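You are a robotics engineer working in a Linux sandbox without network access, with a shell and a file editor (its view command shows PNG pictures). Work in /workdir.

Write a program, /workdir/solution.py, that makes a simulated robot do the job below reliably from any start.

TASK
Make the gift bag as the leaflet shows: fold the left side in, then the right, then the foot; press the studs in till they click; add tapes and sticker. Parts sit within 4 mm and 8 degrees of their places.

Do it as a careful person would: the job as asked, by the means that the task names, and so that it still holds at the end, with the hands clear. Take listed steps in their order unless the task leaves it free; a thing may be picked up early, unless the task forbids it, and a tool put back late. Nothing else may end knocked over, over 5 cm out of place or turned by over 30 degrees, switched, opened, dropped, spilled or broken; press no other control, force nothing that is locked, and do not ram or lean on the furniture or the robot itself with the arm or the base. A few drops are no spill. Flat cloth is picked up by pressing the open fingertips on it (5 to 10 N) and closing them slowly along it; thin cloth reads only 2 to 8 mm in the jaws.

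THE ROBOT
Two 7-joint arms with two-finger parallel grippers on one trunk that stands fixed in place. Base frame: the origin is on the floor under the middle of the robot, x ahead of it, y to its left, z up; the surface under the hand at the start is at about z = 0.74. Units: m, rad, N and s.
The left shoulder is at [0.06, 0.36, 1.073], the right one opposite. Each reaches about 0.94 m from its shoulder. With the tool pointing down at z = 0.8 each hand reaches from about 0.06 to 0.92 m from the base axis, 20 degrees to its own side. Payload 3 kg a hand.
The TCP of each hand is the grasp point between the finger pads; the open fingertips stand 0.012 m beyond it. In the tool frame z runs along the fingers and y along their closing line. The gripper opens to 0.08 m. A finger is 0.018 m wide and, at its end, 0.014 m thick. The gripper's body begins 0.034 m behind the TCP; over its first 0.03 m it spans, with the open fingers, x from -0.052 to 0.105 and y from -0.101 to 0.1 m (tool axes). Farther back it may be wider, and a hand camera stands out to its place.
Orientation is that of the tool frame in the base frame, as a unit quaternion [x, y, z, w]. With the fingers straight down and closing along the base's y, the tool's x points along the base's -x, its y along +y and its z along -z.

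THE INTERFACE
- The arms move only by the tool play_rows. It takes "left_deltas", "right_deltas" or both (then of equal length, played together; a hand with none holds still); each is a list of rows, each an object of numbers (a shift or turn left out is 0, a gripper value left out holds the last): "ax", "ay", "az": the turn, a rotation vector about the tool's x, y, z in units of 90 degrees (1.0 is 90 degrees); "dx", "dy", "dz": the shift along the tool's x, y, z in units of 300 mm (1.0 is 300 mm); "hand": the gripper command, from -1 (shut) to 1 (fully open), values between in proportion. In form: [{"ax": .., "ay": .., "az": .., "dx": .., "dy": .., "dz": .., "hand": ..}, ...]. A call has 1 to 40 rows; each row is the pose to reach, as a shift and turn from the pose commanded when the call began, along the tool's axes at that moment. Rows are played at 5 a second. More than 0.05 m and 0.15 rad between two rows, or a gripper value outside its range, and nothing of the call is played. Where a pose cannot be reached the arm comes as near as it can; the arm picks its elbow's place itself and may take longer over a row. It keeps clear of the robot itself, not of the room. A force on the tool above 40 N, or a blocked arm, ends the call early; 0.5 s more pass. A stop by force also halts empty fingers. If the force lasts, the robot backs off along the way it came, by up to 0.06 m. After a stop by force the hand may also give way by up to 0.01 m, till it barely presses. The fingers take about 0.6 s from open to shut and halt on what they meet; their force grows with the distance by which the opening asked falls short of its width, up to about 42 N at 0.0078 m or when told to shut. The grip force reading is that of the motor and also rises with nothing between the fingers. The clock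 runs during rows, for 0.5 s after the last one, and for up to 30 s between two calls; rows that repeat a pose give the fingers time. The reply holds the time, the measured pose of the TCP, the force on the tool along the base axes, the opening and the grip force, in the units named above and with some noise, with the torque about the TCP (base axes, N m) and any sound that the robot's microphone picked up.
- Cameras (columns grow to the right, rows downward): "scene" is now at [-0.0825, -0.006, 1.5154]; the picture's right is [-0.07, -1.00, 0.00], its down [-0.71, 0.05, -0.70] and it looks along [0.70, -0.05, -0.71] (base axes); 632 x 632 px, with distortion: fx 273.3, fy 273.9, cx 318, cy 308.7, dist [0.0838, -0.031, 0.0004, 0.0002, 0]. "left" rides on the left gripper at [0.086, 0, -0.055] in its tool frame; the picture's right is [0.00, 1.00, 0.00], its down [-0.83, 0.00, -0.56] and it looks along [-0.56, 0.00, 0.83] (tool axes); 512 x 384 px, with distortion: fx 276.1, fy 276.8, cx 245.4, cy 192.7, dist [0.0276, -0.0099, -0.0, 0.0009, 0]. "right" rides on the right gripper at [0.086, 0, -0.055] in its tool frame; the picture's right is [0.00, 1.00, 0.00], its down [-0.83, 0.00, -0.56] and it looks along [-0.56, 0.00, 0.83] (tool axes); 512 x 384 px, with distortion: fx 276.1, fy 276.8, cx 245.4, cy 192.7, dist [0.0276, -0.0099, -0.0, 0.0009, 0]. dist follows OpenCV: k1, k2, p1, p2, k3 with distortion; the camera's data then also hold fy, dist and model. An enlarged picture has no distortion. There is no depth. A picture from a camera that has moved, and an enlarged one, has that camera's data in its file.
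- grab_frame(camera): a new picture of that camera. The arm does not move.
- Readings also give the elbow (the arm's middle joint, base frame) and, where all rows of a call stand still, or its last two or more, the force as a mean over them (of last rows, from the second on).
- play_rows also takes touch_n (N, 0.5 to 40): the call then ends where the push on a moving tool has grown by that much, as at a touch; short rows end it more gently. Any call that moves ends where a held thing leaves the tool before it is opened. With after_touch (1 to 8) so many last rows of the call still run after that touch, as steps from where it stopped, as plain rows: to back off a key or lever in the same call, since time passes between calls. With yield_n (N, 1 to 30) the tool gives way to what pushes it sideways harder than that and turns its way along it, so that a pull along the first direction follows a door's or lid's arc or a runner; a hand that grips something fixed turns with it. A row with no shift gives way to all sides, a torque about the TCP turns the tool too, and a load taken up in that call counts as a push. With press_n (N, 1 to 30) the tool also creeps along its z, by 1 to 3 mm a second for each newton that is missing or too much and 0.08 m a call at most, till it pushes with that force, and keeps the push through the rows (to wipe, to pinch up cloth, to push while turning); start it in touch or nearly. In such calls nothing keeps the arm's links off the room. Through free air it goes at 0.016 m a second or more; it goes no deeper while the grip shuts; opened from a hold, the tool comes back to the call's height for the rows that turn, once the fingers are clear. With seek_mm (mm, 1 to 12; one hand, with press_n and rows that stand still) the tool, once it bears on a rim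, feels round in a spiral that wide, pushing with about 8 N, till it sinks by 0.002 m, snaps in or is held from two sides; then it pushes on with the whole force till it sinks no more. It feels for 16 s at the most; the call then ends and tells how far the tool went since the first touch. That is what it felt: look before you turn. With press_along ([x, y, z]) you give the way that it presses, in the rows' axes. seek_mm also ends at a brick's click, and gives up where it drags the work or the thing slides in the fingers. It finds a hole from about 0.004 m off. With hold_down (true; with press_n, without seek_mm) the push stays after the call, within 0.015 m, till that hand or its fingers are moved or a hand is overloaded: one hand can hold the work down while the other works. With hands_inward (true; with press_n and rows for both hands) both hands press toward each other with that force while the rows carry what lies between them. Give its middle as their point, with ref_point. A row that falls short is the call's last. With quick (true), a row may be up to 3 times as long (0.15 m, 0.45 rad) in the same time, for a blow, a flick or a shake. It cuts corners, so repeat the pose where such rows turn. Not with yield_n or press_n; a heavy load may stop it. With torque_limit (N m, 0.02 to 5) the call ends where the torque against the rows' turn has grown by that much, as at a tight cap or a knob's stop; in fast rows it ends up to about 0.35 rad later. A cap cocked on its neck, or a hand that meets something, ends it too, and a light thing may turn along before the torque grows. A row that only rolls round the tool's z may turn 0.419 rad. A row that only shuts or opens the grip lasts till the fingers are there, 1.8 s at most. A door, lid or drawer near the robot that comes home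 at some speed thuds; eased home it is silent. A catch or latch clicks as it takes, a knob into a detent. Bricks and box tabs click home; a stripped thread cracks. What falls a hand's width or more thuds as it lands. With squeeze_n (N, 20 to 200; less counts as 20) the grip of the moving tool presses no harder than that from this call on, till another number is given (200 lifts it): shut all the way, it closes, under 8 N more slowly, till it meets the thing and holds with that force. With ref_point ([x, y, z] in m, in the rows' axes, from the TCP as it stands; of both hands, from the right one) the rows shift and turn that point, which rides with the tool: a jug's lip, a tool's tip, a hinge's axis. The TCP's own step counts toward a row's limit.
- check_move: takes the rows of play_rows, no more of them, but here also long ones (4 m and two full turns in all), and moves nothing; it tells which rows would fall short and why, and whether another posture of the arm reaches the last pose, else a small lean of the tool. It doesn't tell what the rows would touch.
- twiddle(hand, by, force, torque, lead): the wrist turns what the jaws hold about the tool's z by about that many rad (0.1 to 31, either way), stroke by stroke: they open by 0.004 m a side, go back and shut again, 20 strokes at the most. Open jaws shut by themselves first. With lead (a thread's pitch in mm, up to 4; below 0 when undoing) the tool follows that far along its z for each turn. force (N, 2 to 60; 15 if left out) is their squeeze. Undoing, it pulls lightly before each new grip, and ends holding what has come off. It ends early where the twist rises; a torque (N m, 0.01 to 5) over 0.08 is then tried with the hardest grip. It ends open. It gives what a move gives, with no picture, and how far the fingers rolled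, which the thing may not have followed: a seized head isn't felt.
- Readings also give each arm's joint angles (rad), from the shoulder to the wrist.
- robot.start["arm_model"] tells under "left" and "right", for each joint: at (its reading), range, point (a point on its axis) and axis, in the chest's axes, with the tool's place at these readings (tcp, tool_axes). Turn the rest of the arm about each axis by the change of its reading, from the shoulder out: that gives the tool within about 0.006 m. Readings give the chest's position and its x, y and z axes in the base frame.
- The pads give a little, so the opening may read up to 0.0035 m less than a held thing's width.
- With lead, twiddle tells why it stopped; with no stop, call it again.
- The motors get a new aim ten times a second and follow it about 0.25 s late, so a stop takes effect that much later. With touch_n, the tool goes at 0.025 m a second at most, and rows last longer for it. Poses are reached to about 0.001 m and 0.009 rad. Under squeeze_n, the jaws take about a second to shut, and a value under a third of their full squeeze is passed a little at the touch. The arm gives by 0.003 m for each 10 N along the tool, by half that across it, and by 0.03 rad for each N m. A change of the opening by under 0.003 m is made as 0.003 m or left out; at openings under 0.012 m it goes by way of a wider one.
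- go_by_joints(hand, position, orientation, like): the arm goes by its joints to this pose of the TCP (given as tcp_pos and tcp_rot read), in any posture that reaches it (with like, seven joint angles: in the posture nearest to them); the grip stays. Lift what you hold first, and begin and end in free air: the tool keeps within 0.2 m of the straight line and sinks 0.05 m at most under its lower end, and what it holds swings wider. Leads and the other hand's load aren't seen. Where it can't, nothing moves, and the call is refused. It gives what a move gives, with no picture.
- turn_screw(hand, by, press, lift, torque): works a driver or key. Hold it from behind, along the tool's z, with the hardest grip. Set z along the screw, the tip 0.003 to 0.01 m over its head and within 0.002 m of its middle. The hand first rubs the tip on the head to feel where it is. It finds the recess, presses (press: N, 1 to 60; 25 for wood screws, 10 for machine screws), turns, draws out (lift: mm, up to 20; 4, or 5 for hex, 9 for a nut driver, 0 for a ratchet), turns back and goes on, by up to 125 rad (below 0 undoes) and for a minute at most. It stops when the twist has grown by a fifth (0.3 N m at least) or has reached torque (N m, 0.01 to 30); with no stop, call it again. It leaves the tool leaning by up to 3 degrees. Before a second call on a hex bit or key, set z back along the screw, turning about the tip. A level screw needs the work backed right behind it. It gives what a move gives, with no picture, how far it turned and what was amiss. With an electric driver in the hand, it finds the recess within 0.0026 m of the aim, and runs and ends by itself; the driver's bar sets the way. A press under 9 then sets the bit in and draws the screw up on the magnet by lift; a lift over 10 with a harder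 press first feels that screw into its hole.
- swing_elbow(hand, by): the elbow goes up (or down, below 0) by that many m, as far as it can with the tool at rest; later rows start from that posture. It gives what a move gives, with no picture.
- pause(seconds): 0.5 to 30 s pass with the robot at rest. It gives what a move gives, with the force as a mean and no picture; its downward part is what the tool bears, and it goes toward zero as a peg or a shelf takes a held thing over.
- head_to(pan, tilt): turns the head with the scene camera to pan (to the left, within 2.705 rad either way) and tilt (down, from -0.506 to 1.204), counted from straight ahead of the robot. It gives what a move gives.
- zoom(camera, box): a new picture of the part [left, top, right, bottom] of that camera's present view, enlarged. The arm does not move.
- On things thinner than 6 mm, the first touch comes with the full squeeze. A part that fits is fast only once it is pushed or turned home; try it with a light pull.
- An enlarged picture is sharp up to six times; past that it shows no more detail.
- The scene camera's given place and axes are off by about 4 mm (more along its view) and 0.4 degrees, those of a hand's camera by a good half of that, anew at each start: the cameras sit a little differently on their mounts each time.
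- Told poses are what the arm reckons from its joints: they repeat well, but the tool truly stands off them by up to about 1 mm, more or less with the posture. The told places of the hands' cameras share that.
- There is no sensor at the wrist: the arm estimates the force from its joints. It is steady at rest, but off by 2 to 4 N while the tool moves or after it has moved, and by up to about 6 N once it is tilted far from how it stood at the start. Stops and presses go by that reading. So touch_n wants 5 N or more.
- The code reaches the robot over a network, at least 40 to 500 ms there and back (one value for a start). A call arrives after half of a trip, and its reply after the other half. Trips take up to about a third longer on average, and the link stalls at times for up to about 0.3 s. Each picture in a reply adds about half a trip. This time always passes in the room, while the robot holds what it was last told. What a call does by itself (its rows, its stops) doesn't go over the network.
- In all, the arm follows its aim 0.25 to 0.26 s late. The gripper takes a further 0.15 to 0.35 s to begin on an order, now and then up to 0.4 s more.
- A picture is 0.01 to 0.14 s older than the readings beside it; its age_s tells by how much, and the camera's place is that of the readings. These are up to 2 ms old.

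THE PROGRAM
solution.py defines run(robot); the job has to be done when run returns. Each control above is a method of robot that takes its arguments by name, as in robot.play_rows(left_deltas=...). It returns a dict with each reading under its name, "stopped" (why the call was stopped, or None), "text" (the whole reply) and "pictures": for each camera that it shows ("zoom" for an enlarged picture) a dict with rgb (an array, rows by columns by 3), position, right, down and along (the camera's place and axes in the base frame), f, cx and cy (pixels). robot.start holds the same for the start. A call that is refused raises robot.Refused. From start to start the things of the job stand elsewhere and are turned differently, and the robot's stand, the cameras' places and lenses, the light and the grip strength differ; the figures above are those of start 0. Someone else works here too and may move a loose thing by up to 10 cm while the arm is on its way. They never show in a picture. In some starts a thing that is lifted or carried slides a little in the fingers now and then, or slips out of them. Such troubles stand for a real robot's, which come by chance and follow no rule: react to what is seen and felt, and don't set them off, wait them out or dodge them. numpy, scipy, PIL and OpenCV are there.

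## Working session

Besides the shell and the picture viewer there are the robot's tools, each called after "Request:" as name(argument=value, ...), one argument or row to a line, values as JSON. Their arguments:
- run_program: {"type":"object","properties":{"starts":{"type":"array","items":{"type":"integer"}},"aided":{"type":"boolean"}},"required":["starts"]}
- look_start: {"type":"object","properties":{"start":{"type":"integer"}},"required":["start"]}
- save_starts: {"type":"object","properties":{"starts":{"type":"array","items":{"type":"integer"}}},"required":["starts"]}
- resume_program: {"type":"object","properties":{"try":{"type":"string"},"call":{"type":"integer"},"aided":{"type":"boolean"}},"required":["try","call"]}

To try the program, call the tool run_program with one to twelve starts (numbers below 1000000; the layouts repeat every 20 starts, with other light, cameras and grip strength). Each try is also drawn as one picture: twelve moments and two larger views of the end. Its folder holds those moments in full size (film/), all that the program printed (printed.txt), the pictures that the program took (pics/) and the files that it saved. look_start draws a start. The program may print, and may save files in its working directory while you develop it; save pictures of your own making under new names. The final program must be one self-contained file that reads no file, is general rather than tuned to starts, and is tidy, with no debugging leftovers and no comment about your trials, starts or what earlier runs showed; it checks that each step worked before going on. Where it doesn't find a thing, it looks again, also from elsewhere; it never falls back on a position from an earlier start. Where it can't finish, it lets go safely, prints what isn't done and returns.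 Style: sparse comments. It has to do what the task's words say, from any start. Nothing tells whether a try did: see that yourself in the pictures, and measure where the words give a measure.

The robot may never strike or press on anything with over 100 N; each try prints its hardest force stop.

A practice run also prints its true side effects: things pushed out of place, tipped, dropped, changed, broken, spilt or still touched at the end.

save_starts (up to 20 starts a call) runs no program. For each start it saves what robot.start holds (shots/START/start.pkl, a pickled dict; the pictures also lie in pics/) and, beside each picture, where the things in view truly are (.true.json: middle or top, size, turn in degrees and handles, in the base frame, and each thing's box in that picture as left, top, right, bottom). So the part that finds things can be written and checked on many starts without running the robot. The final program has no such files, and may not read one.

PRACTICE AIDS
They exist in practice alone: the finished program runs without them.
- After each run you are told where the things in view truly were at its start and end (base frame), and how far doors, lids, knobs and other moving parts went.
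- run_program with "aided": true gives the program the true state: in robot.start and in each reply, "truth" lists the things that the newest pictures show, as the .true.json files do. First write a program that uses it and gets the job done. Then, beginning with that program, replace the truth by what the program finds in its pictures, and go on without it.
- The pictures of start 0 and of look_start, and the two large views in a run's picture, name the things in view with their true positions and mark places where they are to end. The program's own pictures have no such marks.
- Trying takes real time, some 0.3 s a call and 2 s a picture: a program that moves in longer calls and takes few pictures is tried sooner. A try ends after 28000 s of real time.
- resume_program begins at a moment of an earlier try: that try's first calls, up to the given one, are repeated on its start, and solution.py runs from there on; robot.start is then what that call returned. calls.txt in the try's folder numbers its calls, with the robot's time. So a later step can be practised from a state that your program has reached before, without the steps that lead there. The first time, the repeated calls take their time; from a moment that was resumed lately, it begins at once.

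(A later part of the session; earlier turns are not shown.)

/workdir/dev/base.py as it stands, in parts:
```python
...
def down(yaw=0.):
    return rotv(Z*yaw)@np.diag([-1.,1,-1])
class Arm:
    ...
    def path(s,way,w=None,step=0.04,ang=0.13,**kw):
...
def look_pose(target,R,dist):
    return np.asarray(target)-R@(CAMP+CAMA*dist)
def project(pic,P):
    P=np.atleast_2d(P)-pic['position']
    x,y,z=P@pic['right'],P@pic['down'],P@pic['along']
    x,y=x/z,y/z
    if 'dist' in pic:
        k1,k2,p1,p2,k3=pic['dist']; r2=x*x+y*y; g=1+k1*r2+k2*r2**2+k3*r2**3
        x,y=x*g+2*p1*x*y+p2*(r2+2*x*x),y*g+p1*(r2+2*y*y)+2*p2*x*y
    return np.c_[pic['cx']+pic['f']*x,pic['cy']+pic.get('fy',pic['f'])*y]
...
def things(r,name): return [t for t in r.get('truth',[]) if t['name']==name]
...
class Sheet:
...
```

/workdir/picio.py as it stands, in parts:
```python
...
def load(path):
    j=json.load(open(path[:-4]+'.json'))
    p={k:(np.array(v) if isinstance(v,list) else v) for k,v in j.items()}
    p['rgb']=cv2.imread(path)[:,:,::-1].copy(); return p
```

View /tmp/a.png

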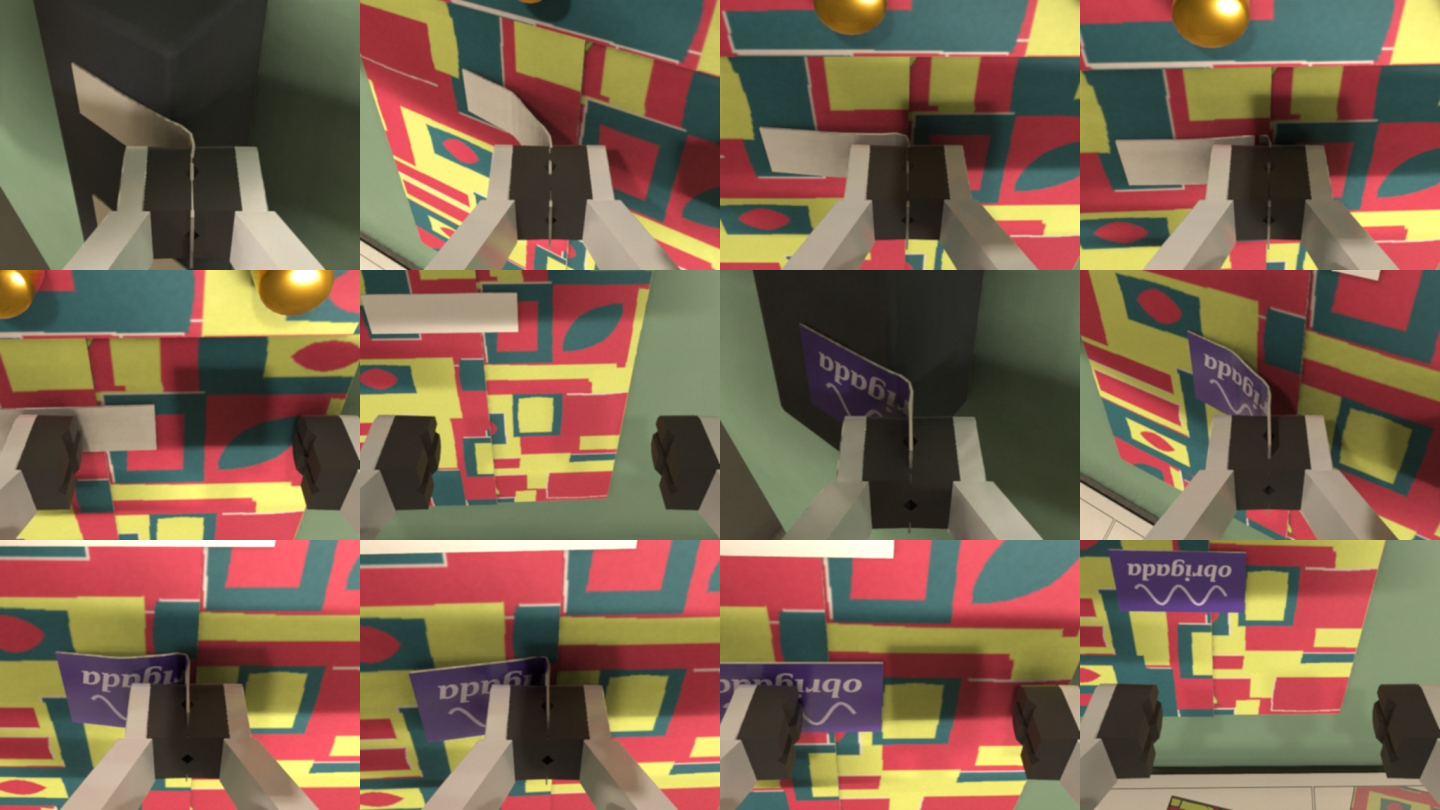

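```bash
cd /workdir; ls; ls dev runs; cat dev/base.py
```

```text
dev
last.sh
mont.py
picio.py
pics
runs
shots
solution.py
start0
tab.py
dev:
base.py
e1.py
e10.py
e2.py
e3.py
e4.py
e5.py
e6.py
e7.py
e8.py
e9.py

runs:
002_start1
003_start1
004_start1
005_start4
006_start4
007_start4
008_start4
009_start4
010_start4
011_start4
012_start4
013_start4
014_start4
015_start4
016_start4
017_start4
018_start4
import numpy as np, cv2
from scipy.spatial.transform import Rotation as Rot
np.set_printoptions(precision=4,suppress=True,linewidth=200)
Z=np.array([0,0,1.])
def unit(v):
    v=np.asarray(v,float); return v/np.linalg.norm(v)
def rotv(v): return Rot.from_rotvec(v).as_matrix()
def down(yaw=0.):
    return rotv(Z*yaw)@np.diag([-1.,1,-1])
class Arm:
    def __init__(s,robot,side):
        s.robot=robot; s.side=side; s.r=robot.start; s.sync()
    def sync(s):
        s.p=s.pos.copy(); s.R=s.rot.copy()
    @property
    def pos(s): return np.array(s.r[s.side+'_tcp_pos'])
    @property
    def rot(s): return Rot.from_quat(s.r[s.side+'_tcp_rot']).as_matrix()
    @property
    def force(s): return np.array(s.r[s.side+'_contact_force'])
    @property
    def width(s): return s.r[s.side+'_width']
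    def rows(s,poses,w=None):
        out=[]
        for p,R in poses:
            d=s.R.T@(p-s.p)/0.3; a=Rot.from_matrix(s.R.T@R).as_rotvec()/(np.pi/2)
            row=dict(zip(('dx','dy','dz','ax','ay','az'),map(float,(*d,*a))))
            if w is not None: row['hand']=float(np.clip(w/0.04-1,-1,1))
            out.append(row)
        return out
    def dense(s,way,step=0.04,ang=0.13):
        out=[];p0,R0=s.p,s.R
        for p,R in way:
            p=np.asarray(p,float); R=R0 if R is None else R
            a=Rot.from_matrix(R0.T@R).as_rotvec()
            n=max(1,int(np.ceil(max(np.linalg.norm(p-p0)/step,np.linalg.norm(a)/ang))))
            out+=[(p0+(p-p0)*k/n,R0@rotv(a*k/n)) for k in range(1,n+1)]
            p0,R0=p,R
        return out
    def path(s,way,w=None,step=0.04,ang=0.13,**kw):
        poses=s.dense(way,step,ang)
        for i in range(0,len(poses),40):
            part=poses[i:i+40]
            s.r=s.robot.play_rows(**{s.side+'_deltas':s.rows(part,w)},**kw)
            if s.r['stopped'] or 'press_n' in kw:
                if s.r['stopped']: print('STOP',s.side,s.r['stopped'])
                s.sync(); break
            s.p,s.R=part[-1]
        return s.r
    def go(s,p,R=None,**kw): return s.path([(p,R)],**kw)
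    def grip(s,w,**kw): return s.path([(s.p,s.R)],w=w,**kw)
    def st(s,tag=''):
        print(tag,s.side,'t',s.r['clock'],'pos',s.pos,'err',(s.pos-s.p)*1000,'F',s.force,'w',s.width,'gf',s.r[s.side+'_finger_force'])
CAMP=np.array([0.086,0,-0.055]); CAMA=unit([-0.562,0,0.827])
def look_pose(target,R,dist):
    return np.asarray(target)-R@(CAMP+CAMA*dist)
def project(pic,P):
    P=np.atleast_2d(P)-pic['position']
    x,y,z=P@pic['right'],P@pic['down'],P@pic['along']
    x,y=x/z,y/z
    if 'dist' in pic:
        k1,k2,p1,p2,k3=pic['dist']; r2=x*x+y*y; g=1+k1*r2+k2*r2**2+k3*r2**3
        x,y=x*g+2*p1*x*y+p2*(r2+2*x*x),y*g+p1*(r2+2*y*y)+2*p2*x*y
    return np.c_[pic['cx']+pic['f']*x,pic['cy']+pic.get('fy',pic['f'])*y]
def zoom_at(robot,cam,P,half):
    pic=robot.grab_frame(camera=cam)['pictures'][cam]
    u,v=project(pic,P)[0]
    return robot.zoom(camera=cam,box=[int(u-half),int(v-half*0.75),int(u+half),int(v+half*0.75)])
def things(r,name): return [t for t in r.get('truth',[]) if t['name']==name]
def frame(z,x):
    z=unit(z); x=unit(x-z*(x@z)); return np.c_[x,np.cross(z,x),z]
class Sheet:
    def __init__(s,r):
        t=things(r,'printed sheet')[0]
        s.c=np.array(t['centre']); s.c[2]=0.741; a=np.radians(t['yaw'])
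        s.u=np.array([np.cos(a),np.sin(a),0]); s.v=np.cross(Z,s.u)
    def P(s,u,v,h=0): return s.c+s.u*u+s.v*v+Z*h
def state(r,tag=''):
    o=[]
    for t in r.get('truth',[]):
        if t['name']=='printed sheet': o.append('sheet %s %s t%s'%(t['centre'],t['yaw'],t['tilt']))
        if 'flap' in t['name']: o.append('%s %s'%(t['name'].split()[2],t['now']))
    print(tag,r['clock'],sorted(o),r.get('sound',''))
def snap(robot,P,half=0.2):
    pic=robot.start['pictures']['scene']
    u,v=project(pic,P)[0]; h=half*pic['f']/((P-pic['position'])@pic['along'])
    return robot.zoom(camera='scene',box=[int(u-h),int(v-h),int(u+h),int(v+h)])
def tstate(r,tag='',names=('tape strip','sticker')):
    print(tag,r['clock'],[(t['centre'],t['yaw'],t['tilt'],t['size'],t['foot_top_z']) for t in r.get('truth',[]) if any(t['name'].endswith(n) for n in names)][:1],r.get('sound',''))
def lean(o,th):
    th=np.radians(th)
    return frame(-Z*np.cos(th)-o*np.sin(th),-o*np.cos(th)+Z*np.sin(th))
```

```bash
cd /workdir; cat dev/e6.py; echo ------; cat dev/e9.py; echo ------; cat dev/e10.py; echo -----; cat tab.py mont.py last.sh picio.py
```

```text
TH=35
def edge(P,o): 
    Rm=lean(o,TH); return P-Rm@np.array([-0.009,0,0.012]),Rm
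def hold(A,P,o,w=0.05):
    p,Rm=edge(P,o)
    A.go(p+Z*0.1+o*0.06,Rm,w=w); A.go(p+Z*0.015)
    A.go(p-Z*0.005,step=0.004); A.st('hold')
def away(A,o):
    A.go(A.p+Z*0.02,step=0.01); A.go(A.p+Z*0.08+o*0.1)
def fold(robot,A,H,o,steps,w=0.05,deep=0.008,ins=0.006):
    Rm=lean(o,TH)
    def pose(a,rho):
        c=H+rho*(o*np.cos(np.radians(a))+Z*np.sin(np.radians(a)))
        return c-Rm@np.array([0.009 if a<150 else -0.009,0,0.012]),Rm
    p,Rm=pose(*steps[0])
    A.path([(p+Z*0.1+o*0.03,Rm),(p,Rm)],w=w)
    A.path([pose(*st) for st in steps[1:]]+[edge(H-o*ins+Z*0.004,o)],step=0.008)
    A.go(edge(H-o*ins-Z*deep,o)[0],step=0.002); A.st('crease'); state(robot.pause(seconds=1))
def foldall(robot,L,R):
    S=Sheet(robot.start)
    steps=[(8,.105),(10,.082),(25,.078),(45,.075),(70,.065),(90,.055),(110,.045),(130,.035),(145,.03),(152,.012)]
    hold(R,S.P(0.06,0.02),S.u)
    fold(robot,L,S.P(-0.08,-0.03,0.001),-S.u,steps)
    away(L,-S.u); away(R,S.u); S=Sheet(R.r)
    hold(L,S.P(-0.055,-0.03,0.001),-S.u)
    fold(robot,R,S.P(0.08,0.02,0.002),S.u,steps)
    away(R,S.u); away(L,-S.u); state(L.r,'free')
    S=Sheet(L.r)
    hold(R,S.P(0.01,0.02,0.002),S.u)
    L.path([(S.P(-0.15,-0.15,0.2),down(-0.5)),(S.P(-0.15,-0.15,0.2),down(-2.0))])
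    steps=[(13,.055),(20,.036),(40,.034),(70,.032),(90,.03),(110,.028),(130,.025),(145,.024),(152,.01)]
    fold(robot,L,S.P(-0.02,-0.11,0.003),-S.v,steps,w=0.03,ins=0.003)
    away(L,-S.v); away(R,S.u); state(R.r,'free')
    L.path([(S.P(-0.2,-0.1,0.2),down(-2.0)),(S.P(-0.2,-0.1,0.2),down(0))])
    R.go([0.45,-0.3,1.0],down(),w=0.08)
------
def run(robot):
    L,R=Arm(robot,'left'),Arm(robot,'right')
    studs=np.array([[0.484,0.315,0.747],[0.643,0.352,0.747],[0.661,0.234,0.747]])
    for s,u in zip(studs,(0,-0.055,0.055)):
        L.go(s+Z*0.08,down(),w=0.03); L.go(s+Z*0.0105,step=0.015); L.grip(0,squeeze_n=200)
        L.go(s+Z*0.08); S=Sheet(L.r); H=S.P(u,-0.09)
        L.path([(H+Z*0.08,None),(H+Z*0.04,None)]); zoom_at(robot,'left',H+Z*0.012,100)
        o=[]
        for h in (0.026,0.022,0.019,0.017,0.015,0.013,0.011,0.009):
            L.go(H+Z*h,step=0.002); o.append('%.1f/%.1f/%.0fN'%(h*1000,L.pos[2]*1000,L.force[2]))
            if 'click' in L.r['text']: o.append([l for l in L.r['text'].split('\n') if 'click' in l]);o.append([k for k,v in L.r.items() if 'click' in str(v)]); break
        print(*o)
        zoom_at(robot,'left',H+Z*0.012,100)
        L.go(L.pos); L.grip(0.03); L.go(L.p+Z*0.06); state(L.r); zoom_at(robot,'left',H+Z*0.005,100)
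    L.go(S.P(0,-0.04,0.13),down(),w=0.08); r=robot.grab_frame(camera='left')
    print([(t['centre'],t['tilt']) for t in things(r,'gold press stud')])
------
def tilt(d,th): return frame(-Z*np.cos(np.radians(th))+d*np.sin(np.radians(th)),-np.cross(Z,d))
def tape(robot,R,c,v,name,Lt,seg):
    a=np.radians(-120); d=np.array([np.cos(a),np.sin(a),0]); c=np.array(c)
    Rm=tilt(d,38); hinge=c-d*(Lt/2-seg); p=hinge-Rm[:,2]*0.0135
    R.go(p-Rm[:,2]*0.06+Z*0.08,Rm,w=0.05); R.go(p-Rm[:,2]*0.04); R.go(p,step=0.01); R.grip(0)
    zoom_at(robot,'right',R.pos+R.rot[:,2]*0.02,110)
    R.path([(p+Z*0.008,None),(p+Z*0.02+d*0.005,None),(p+Z*0.06+d*0.01,None)],step=0.005)
    S=Sheet(R.r)
    def see(tag,pic=True):
        r=zoom_at(robot,'right',R.pos+R.rot[:,2]*0.02,130) if pic else R.r
        S2=Sheet(r); t=min(things(r,name),key=lambda t:np.linalg.norm(t['centre']-S2.P(0,v)))
        q=np.array(t['centre'])-S2.c; print(tag,round(q@S2.u,4),round(q@S2.v,4),t['yaw'],t['tilt'],t['foot_top_z'],S2.c[:2],R.force[2])
    rad=Lt-seg-0.0004
    def at(phi,th):
        Rm=tilt(S.u,th); phi=np.radians(phi)
        return S.P(Lt/2-rad*np.cos(phi),v,0.0028+rad*np.sin(phi))-Rm[:,2]*0.0135,Rm
    p,Rm=at(68,28)
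    R.path([(p+Z*0.08,Rm),(p+Z*0.01,Rm)])
    R.path([at(68,28),at(55,28),at(42,28),at(30,28),at(18,26)],step=0.004); see('18')
    R.path([at(10,15),at(3,0)],step=0.003,ang=0.06); see('3')
    R.go(at(0,-2)[0]-Z*0.004,at(0,-2)[1],step=0.002); see('press')
    p=R.p.copy()
    R.grip(0.016); see('open',False)
    R.grip(0.06); see('open')
    R.go(R.p+Z*0.06,step=0.01); see('up'); state(R.r)
def run(robot):
    L,R=Arm(robot,'left'),Arm(robot,'right')
    tape(robot,R,[0.464,-0.299,0.785],-0.035,'white tape strip',0.06,0.02)
    tape(robot,R,[0.573,-0.36,0.7855],0.022,'purple sticker',0.052,0.052/3)
-----
import json,pickle,sys
for s in range(20):
    d=pickle.load(open(f'shots/{s}/start.pkl','rb'))
    T={}
    print('---',s,d['left_tcp_pos'],d['right_tcp_pos'],d['head pan, tilt'],d['chest position'])
    seen=set()
    for c in ('scene','left','right'):
        for t in json.load(open(f'shots/{s}/pics/000_{c}.true.json'))['things']:
            k=(t['name'],tuple(t['centre']))
            if k in seen: continue
            seen.add(k)
            if 'flap' in t['name']: print('   ',t['name'],t['centre'],t['now'],t['pivot'])
            else: print('   ',t['name'],t['centre'],t.get('size'),t.get('yaw'),t.get('tilt'))
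import sys,cv2,numpy as np
def mont(files,out,cols=2,w=None):
    ims=[cv2.imread(f) if isinstance(f,str) else f for f in files]
    if w: ims=[cv2.resize(i,(w,int(i.shape[0]*w/i.shape[1])),interpolation=cv2.INTER_AREA if w<i.shape[1] else cv2.INTER_CUBIC) for i in ims]
    H=max(i.shape[0] for i in ims);W=max(i.shape[1] for i in ims)
    rows=(len(ims)+cols-1)//cols
    o=np.zeros((rows*H,cols*W,3),np.uint8)
    for k,i in enumerate(ims):
        o[k//cols*H:k//cols*H+i.shape[0],k%cols*W:k%cols*W+i.shape[1]]=i
    cv2.imwrite(out,o)
if __name__=='__main__':
    mont(sys.argv[4:],sys.argv[1],int(sys.argv[2]),int(sys.argv[3]) or None)
#!/bin/bash
# montage of the zooms of the last run: last.sh cols width [glob]
d=$(ls -d /workdir/runs/* | tail -1); python3 /workdir/mont.py /tmp/a.png ${1:-3} ${2:-500} $d/pics/*${3:-zoom}.png; echo $d
import json,cv2,numpy as np
def load(path):
    j=json.load(open(path[:-4]+'.json'))
    p={k:(np.array(v) if isinstance(v,list) else v) for k,v in j.items()}
    p['rgb']=cv2.imread(path)[:,:,::-1].copy(); return p
```

```bash
cd /workdir; python3 mont.py /tmp/a.png 5 400 $(for s in $(seq 0 19); do echo shots/$s/pics/000_scene.png; done); cat shots/4/pics/000_scene.true.json | head -c 5000; echo; cat shots/4/pics/000_scene.json; cat shots/4/pics/000_left.json
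```

```text
{"time_s": 0.0, "things": [{"name": "printed sheet", "centre": [0.562, 0.043, 0.74], "size": [0.16, 0.22, 0.001], "yaw": -88.0, "tilt": 0, "foot_top_z": [0.74, 0.741], "box": [287, 353, 335, 404]}, {"name": "white tape strip", "centre": [0.464, -0.299, 0.785], "size": [0.06, 0.019, 0.0], "yaw": -120.0, "tilt": 0, "foot_top_z": [0.784, 0.786], "box": [406, 387, 426, 399]}, {"name": "white tape strip", "centre": [0.516, -0.329, 0.785], "size": [0.06, 0.019, 0.0], "yaw": -120.0, "tilt": 0, "foot_top_z": [0.784, 0.786], "box": [411, 375, 431, 386]}, {"name": "purple sticker", "centre": [0.573, -0.36, 0.786], "size": [0.052, 0.03, 0.0], "yaw": -120.0, "tilt": 0, "foot_top_z": [0.785, 0.786], "box": [417, 362, 434, 373]}, {"name": "gold press stud", "centre": [0.484, 0.315, 0.747], "size": [0.014, 0.014, 0.014], "yaw": 121.0, "tilt": 0, "foot_top_z": [0.74, 0.754]}, {"name": "gold press stud", "centre": [0.643, 0.352, 0.747], "size": [0.014, 0.014, 0.014], "yaw": 152.0, "tilt": 0, "foot_top_z": [0.74, 0.754]}, {"name": "gold press stud", "centre": [0.661, 0.234, 0.747], "size": [0.014, 0.014, 0.014], "yaw": -44.0, "tilt": 0, "foot_top_z": [0.74, 0.754]}, {"name": "printed sheet right flap", "centre": [0.569, -0.081, 0.756], "handles": [[0.57, -0.117, 0.769]], "moves": "turns", "axis": [-1.0, -0.04, 0.0], "pivot": [0.566, -0.037, 0.742], "now": 19.7, "shut_open": [180.0, 0.0], "box": [332, 348, 363, 402]}, {"name": "leaflet", "centre": [0.826, -0.002, 0.873], "size": [0.42, 0.193, 0.265], "yaw": -90.0, "tilt": 0, "foot_top_z": [0.74, 1.005], "box": [272, 270, 375, 343]}, {"name": "printed sheet left flap", "centre": [0.559, 0.166, 0.756], "handles": [[0.521, 0.2, 0.769]], "moves": "turns", "axis": [1.0, 0.04, 0.0], "pivot": [0.56, 0.123, 0.741], "now": 19.7, "shut_open":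 [180.0, 0.0], "box": [260, 349, 292, 403]}, {"name": "stud holder", "centre": [0.568, 0.29, 0.748], "size": [0.036, 0.14, 0.016], "yaw": -90.0, "tilt": 0, "foot_top_z": [0.74, 0.756], "box": [234, 357, 254, 391]}, {"name": "tape strip holder", "centre": [0.51, -0.349, 0.762], "size": [0.05, 0.19, 0.045], "yaw": -120.0, "tilt": 0, "foot_top_z": [0.74, 0.785], "box": [409, 361, 441, 415]}, {"name": "printed sheet foot flap", "centre": [0.435, 0.037, 0.751], "handles": [[0.423, 0.062, 0.758]], "moves": "turns", "axis": [-0.04, 1.0, 0.0], "pivot": [0.452, 0.038, 0.743], "now": 32.0, "shut_open": [180.0, 0.0], "box": [288, 402, 335, 409]}]}
{"position": [-0.0761, 0.0017, 1.528], "right": [0.0199, -0.9998, 0.0], "down": [-0.6016, -0.012, -0.7987], "along": [0.7986, 0.0159, -0.6017], "f": 266.9, "cx": 318.0, "cy": 308.7, "fy": 267.5, "dist": [0.0838, -0.031, 0.0004, 0.0002, 0], "model": "radial", "age_s": 0.032}{"position": [0.3836, 0.2346, 1.1177], "right": [0.0009, 1.0, -0.0007], "down": [0.8265, -0.0003, 0.5629], "along": [0.5629, -0.001, -0.8265], "f": 276.1, "cx": 245.4, "cy": 192.7, "fy": 276.8, "dist": [0.0276, -0.0099, -0.0, 0.0009, 0], "model": "radial", "age_s": 0.042}
```

View /tmp/a.png

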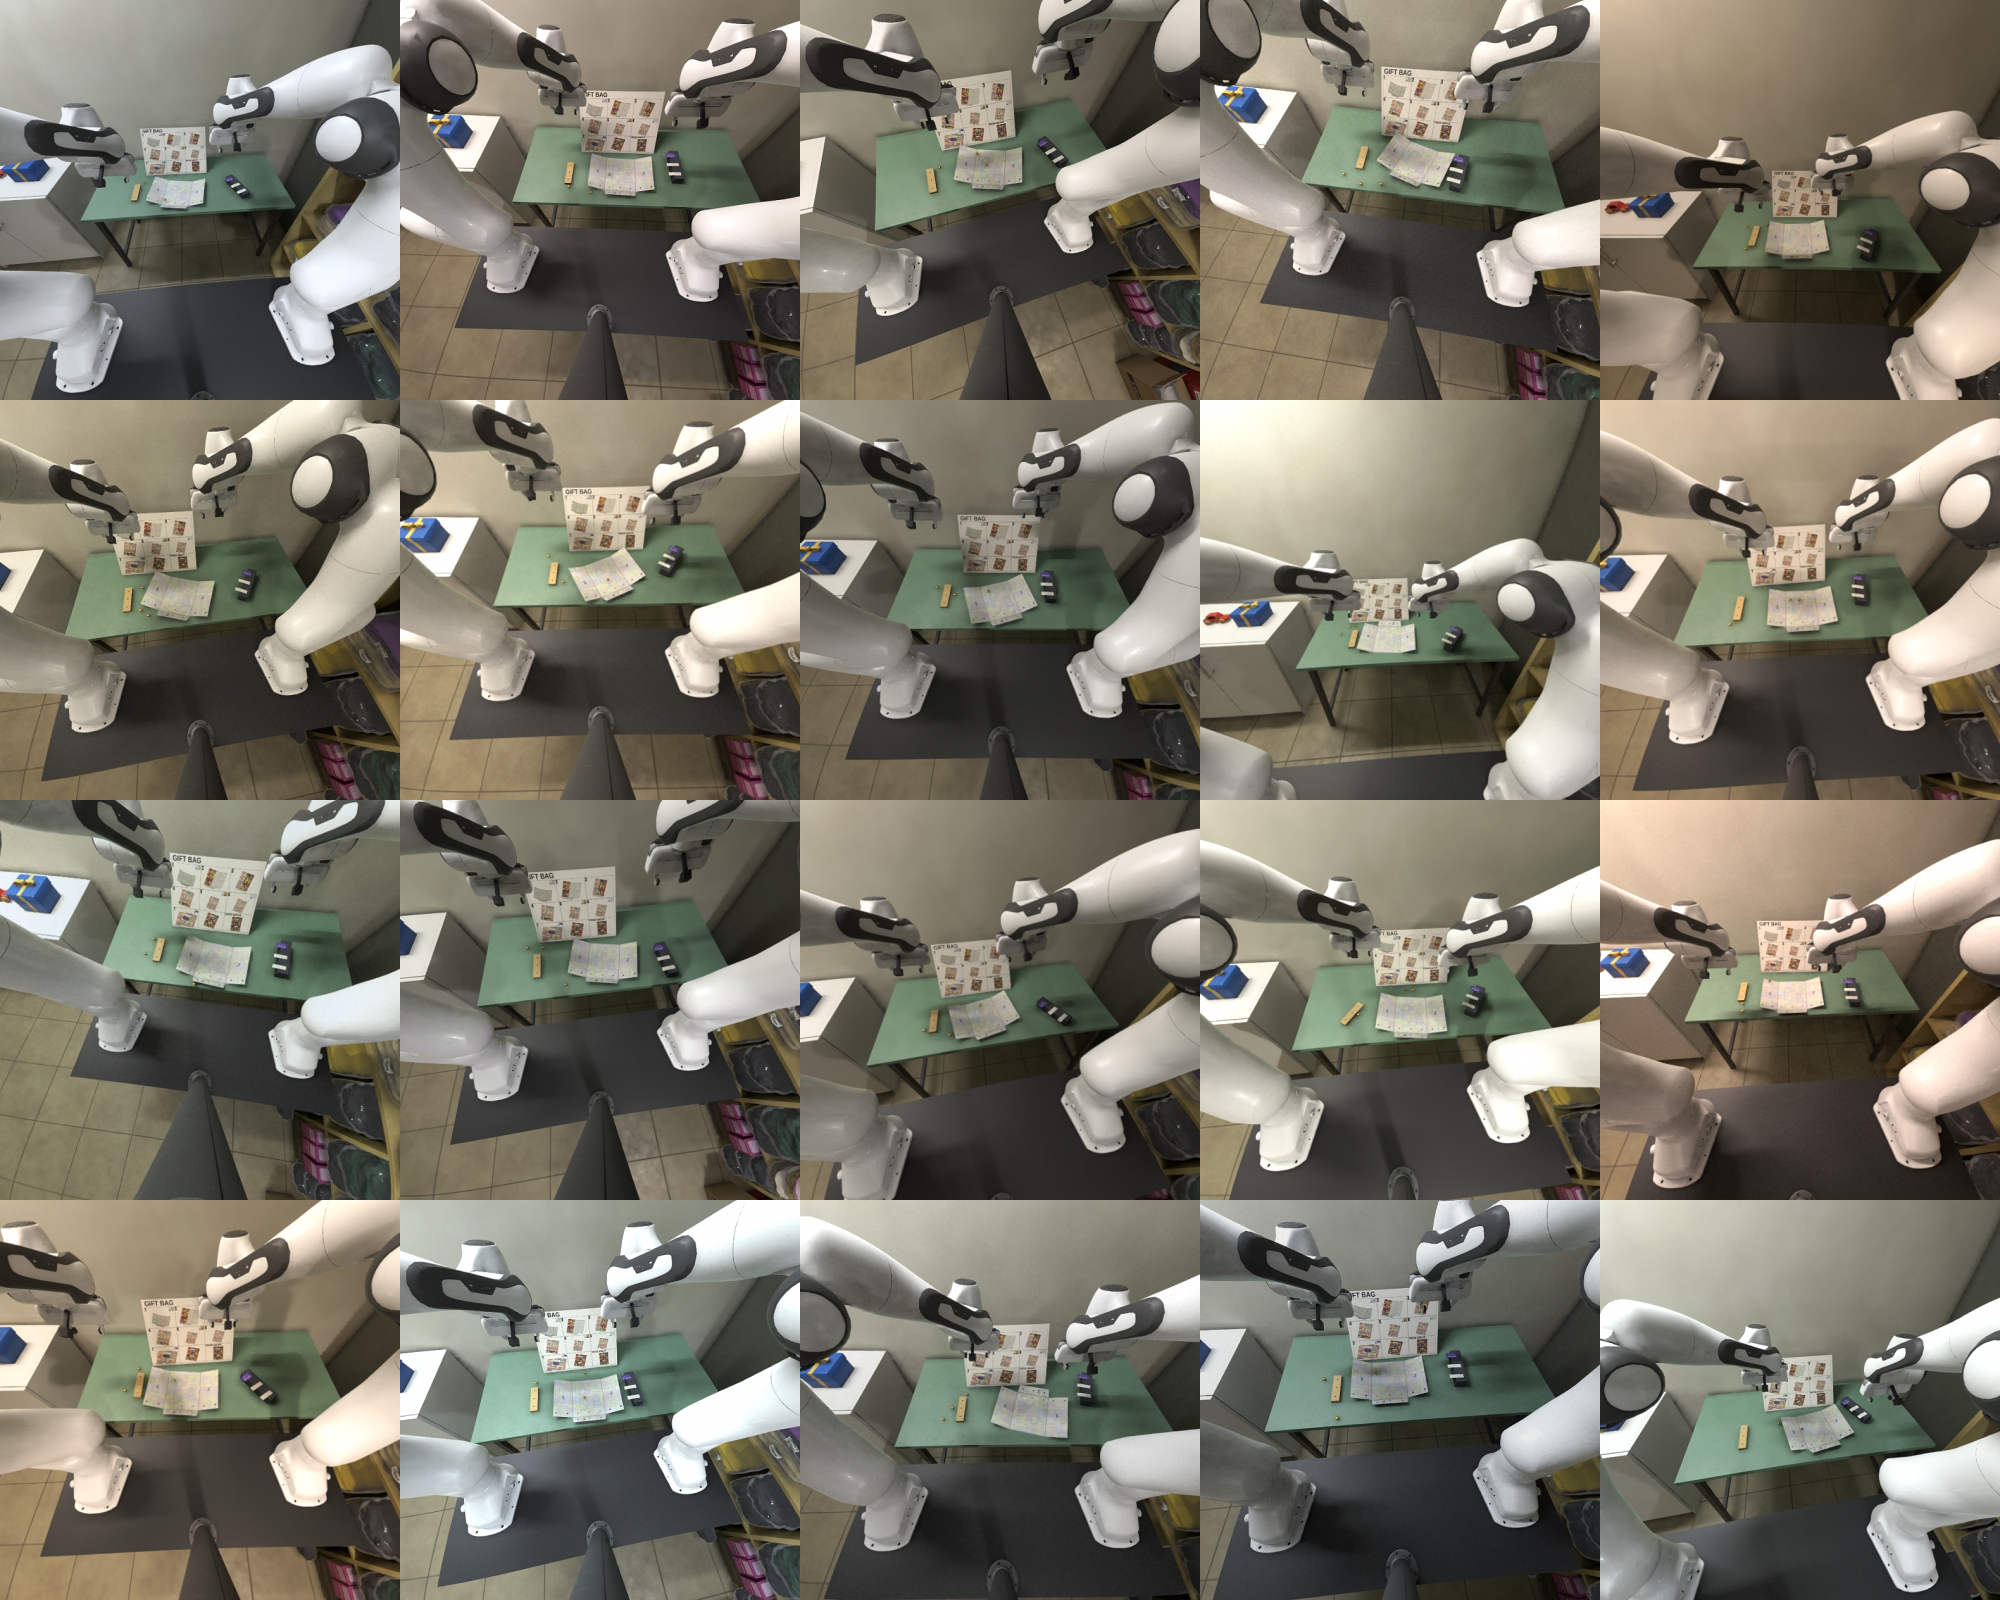

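```bash
cd /workdir; cat > tab2.py <<'E'
import json,pickle,numpy as np
np.set_printoptions(precision=3,suppress=True,linewidth=250)
def truth(s):
    seen={}
    for c in ('scene','left','right'):
        for t in json.load(open(f'shots/{s}/pics/000_{c}.true.json'))['things']:
            seen[(t['name'],tuple(t['centre']))]=t
    return list(seen.values())
if __name__=='__main__':
  for s in range(20):
    d=pickle.load(open(f'shots/{s}/start.pkl','rb')); T=truth(s)
    g=lambda n:[t for t in T if t['name']==n]
    f=lambda t:'(%.2f %.2f %d)'%(*t['centre'][:2],t['yaw'])
    sh=g('printed sheet')[0]; a=np.radians(sh['yaw']); u=np.array([np.cos(a),np.sin(a)]); v=np.array([-u[1],u[0]])
    st=' '.join('[%.2f %.2f|u%d v%d%s]'%(*t['centre'][:2],1000*(np.array(t['centre'][:2])-sh['centre'][:2])@u,1000*(np.array(t['centre'][:2])-sh['centre'][:2])@v,' t%d'%t['tilt'] if t['tilt'] else '') for t in g('gold press stud'))
    print(s,'S',f(sh),'Lf',f(g('leaflet')[0]),'SH',f(g('stud holder')[0]),'TH',f(g('tape strip holder')[0]),st,'hands',np.array(d['left_tcp_pos']).round(2),np.array(d['right_tcp_pos']).round(2))
E
python3 tab2.py
```

```text
Traceback (most recent call last):
  File "/workdir/tab2.py", line 16, in <module>
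    print(s,'S',f(sh),'Lf',f(g('leaflet')[0]),'SH',f(g('stud holder')[0]),'TH',f(g('tape strip holder')[0]),st,'hands',np.array(d['left_tcp_pos']).round(2),np.array(d['right_tcp_pos']).round(2))
                             ~~~~~~~~~~~~^^^
IndexError: list index out of range
```

```bash
cd /workdir; sed -i "s/f(g('leaflet')\[0\])/[f(t) for t in g('leaflet')]/" tab2.py; python3 tab2.py
```

```text
0 S (0.71 0.08 -99) Lf [] SH (0.72 0.34 -90) TH (0.71 -0.29 -66) [0.69 0.27|u-176 v-47] [0.81 0.30|u-233 v71] [0.65 0.16|u-65 v-74] hands [0.49 0.31 1.05] [ 0.63 -0.2   1.08]
1 S (0.48 -0.09 -92) Lf ['(0.72 -0.07 -90)'] SH (0.47 0.19 -90) TH (0.52 -0.38 -90) [0.47 -0.03|u-59 v-15] hands [0.64 0.19 0.98] [ 0.5  -0.32  1.04]
2 S (0.43 -0.11 -109) Lf ['(0.69 -0.10 -92)'] SH (0.42 0.19 -90) TH (0.41 -0.45 -74) [0.49 0.14|u-258 v-22] [0.44 -0.09|u-19 v5] [0.52 -0.06|u-75 v73] hands [0.48 0.07 1.02] [ 0.51 -0.42  1.08]
3 S (0.49 0.01 -109) Lf ['(0.74 0.01 -90)'] SH (0.47 0.29 -90) TH (0.43 -0.20 -102) [0.32 0.26|u-176 v-245] [0.36 0.36|u-281 v-234] [0.33 0.17|u-88 v-202] hands [0.61 0.31 1.  ] [ 0.54 -0.19  1.03]
4 S (0.56 0.04 -88) Lf ['(0.83 -0.00 -90)'] SH (0.57 0.29 -90) TH (0.51 -0.35 -120) [0.48 0.32|u-274 v-68] [0.64 0.35|u-305 v91] [0.66 0.23|u-187 v105] hands [0.47 0.23 1.06] [ 0.61 -0.13  1.03]
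5 S (0.41 0.03 -110) Lf ['(0.68 0.12 -92)'] SH (0.42 0.29 -90) TH (0.41 -0.34 -121)  hands [0.6  0.26 0.98] [ 0.65 -0.18  1.03]
6 S (0.46 -0.04 -64) Lf ['(0.73 -0.04 -89)'] SH (0.47 0.24 -90) TH (0.53 -0.39 -124) [0.59 0.28|u-227 v262] [0.42 -0.04|u-7 v-31] hands [0.63 0.24 1.05] [ 0.52 -0.27  1.02]
7 S (0.40 0.01 -73) Lf ['(0.68 0.01 -90)'] SH (0.42 0.29 -90) TH (0.47 -0.26 -95)  hands [0.6  0.34 1.03] [ 0.68 -0.15  1.04]
8 S (0.71 0.03 85) Lf [] SH (0.72 0.24 -90) TH (0.67 -0.38 -129) [0.77 0.33|u304 v-25] [0.83 0.28|u266 v-93] [0.84 0.24|u226 v-102] hands [0.54 0.23 1.07] [ 0.63 -0.19  0.99]
9 S (0.41 -0.03 -89) Lf ['(0.68 0.04 -86)'] SH (0.42 0.29 -90) TH (0.50 -0.35 -104) [0.46 -0.02|u-7 v44] [0.46 0.03|u-55 v45] [0.33 0.32|u-347 v-77] hands [0.55 0.18 1.  ] [ 0.6  -0.26  0.97]
10 S (0.39 0.00 -97) Lf ['(0.68 0.04 -91)'] SH (0.42 0.29 -90) TH (0.43 -0.33 -98) [0.48 0.33|u-339 v48] hands [0.51 0.29 0.99] [ 0.57 -0.24  1.01]
11 S (0.47 -0.10 -102) Lf ['(0.72 0.02 -90)'] SH (0.47 0.24 -90) TH (0.41 -0.40 -84) [0.59 0.29|u-407 v44] [0.58 0.21|u-325 v50] [0.34 0.10|u-168 v-159] hands [0.59 0.26 1.01] [ 0.54 -0.35  1.07]
12 S (0.52 -0.02 -78) Lf ['(0.78 0.00 -89)'] SH (0.52 0.24 -90) TH (0.46 -0.39 -58) [0.42 0.16|u-190 v-55] [0.58 -0.01|u3 v67] [0.47 0.28|u-303 v17] hands [0.59 0.27 1.03] [ 0.54 -0.2   1.08]
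13 S (0.43 -0.10 -98) Lf ['(0.73 -0.13 -91)'] SH (0.45 0.20 -126) TH (0.47 -0.44 -126) [0.59 -0.09|u-30 v162] [0.59 -0.13|u11 v162] hands [0.58 0.13 1.02] [ 0.46 -0.3   1.  ]
14 S (0.64 0.01 -91) Lf ['(0.93 -0.01 -92)'] SH (0.67 0.29 -90) TH (0.62 -0.33 -95) [0.73 0.14|u-131 v97 t19] [0.53 0.27|u-260 v-111] [0.58 0.28|u-265 v-58] hands [0.55 0.33 0.99] [ 0.54 -0.16  1.01]
15 S (0.39 0.08 -95) Lf ['(0.65 0.04 -86)'] SH (0.42 0.29 -90) TH (0.39 -0.28 -56) [0.39 0.35|u-273 v-25] [0.44 0.12|u-49 v46] [0.53 0.31|u-241 v111] hands [0.45 0.39 1.04] [ 0.54 -0.11  0.99]
16 S (0.39 -0.03 -93) Lf ['(0.68 -0.01 -91)'] SH (0.42 0.24 -90) TH (0.40 -0.27 -89) [0.52 0.24|u-267 v116] [0.56 -0.03|u-4 v160] hands [0.49 0.19 1.05] [ 0.51 -0.21  1.07]
17 S (0.40 -0.14 76) Lf ['(0.67 -0.03 -88)'] SH (0.42 0.19 -90) TH (0.53 -0.44 -104) [0.51 0.17|u332 v-33] [0.43 0.23|u372 v65] [0.36 0.27|u390 v134] hands [0.54 0.1  0.98] [ 0.45 -0.31  0.99]
18 S (0.51 0.01 -90) Lf ['(0.74 -0.03 -88)'] SH (0.47 0.24 -90) TH (0.53 -0.32 -93) [0.32 0.22|u-218 v-189] [0.53 0.30|u-297 v20] [0.55 0.07|u-64 v39] hands [0.56 0.21 1.01] [ 0.57 -0.19  1.05]
19 S (0.52 -0.19 -81) Lf ['(0.78 -0.13 -91)'] SH (0.52 0.19 -90) TH (0.60 -0.44 -66) [0.52 -0.11|u-71 v10 t180] [0.58 0.01|u-181 v86] hands [0.6  0.04 0.99] [ 0.46 -0.45  0.98]
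```

```bash
cd /workdir; ls runs/018_start4/pics | head -8; cat > dev/e11.py <<'E'
import pickle
def run(robot):
    L,R=Arm(robot,'left'),Arm(robot,'right')
    for A,s in ((L,1),(R,-1)):
        A.path([(np.r_[A.p[:2],1.1],None),([0.42,0.48*s,1.1],down())],w=0.08)
    r=robot.head_to(pan=0,tilt=0.9)
    r=robot.grab_frame(camera='scene'); pic=r['pictures']['scene']
    def zs(P):
        q=project(pic,np.array(P)); lo,hi=q.min(0),q.max(0); c=(lo+hi)/2; h=(hi-lo).max()/2
        return robot.zoom(camera='scene',box=[int(c[0]-h),int(c[1]-h),int(c[0]+h),int(c[1]+h)])
    T=r['truth']
    T2=zs([[x,y,0.74] for x in (0.25,0.95) for y in (-0.55,0.5)])['truth']
    S=Sheet(r); lf=np.array(things(r,'leaflet')[0]['centre']) if things(r,'leaflet') else S.c+[0.27,0,0.13]
    zs([lf+[0,-0.23,0],lf+[0,0.23,0]])
    r2=zs([S.c+[0,y,0] for y in (-0.2,0.2)]); r3=zs([S.c+[0,y,0] for y in (0.1,0.45)])
    seen={tuple(t['centre']):t['tilt'] for t in T+T2+r2['truth']+r3['truth'] if 'gold' in t['name']}
    th=things(r,'tape strip holder')[0]
    for A,s in ((L,1),(R,-1)):
        for yaw in (0,1.2,-1.2):
            Rm=down(yaw); p=look_pose(S.c,Rm,0.30)
            A.path([(p+Z*0.1,Rm),(p,Rm)] if yaw==0 else [(p,Rm)])
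            q=robot.grab_frame(camera=A.side)
            seen.update({tuple(t['centre']):t['tilt'] for t in q['truth'] if 'gold' in t['name']})
        if A is R:
            Rm=down(np.radians(th['yaw']+90)); p=look_pose(np.array(th['centre'])+Z*0.023,Rm,0.22)
            A.path([(A.p+Z*0.05,down()),(p+Z*0.08,Rm),(p,Rm)]); robot.grab_frame(camera='right')
        A.path([(A.p+Z*0.08,down()),([0.42,0.48*s,1.1],down())])
    print('studs',[(k,v) for k,v in seen.items()])
E
cat dev/base.py dev/e11.py > solution.py
```

```text
148_right.json
148_right.png
149_zoom.json
149_zoom.png
154_right.json
154_right.png
155_zoom.json
155_zoom.png
```

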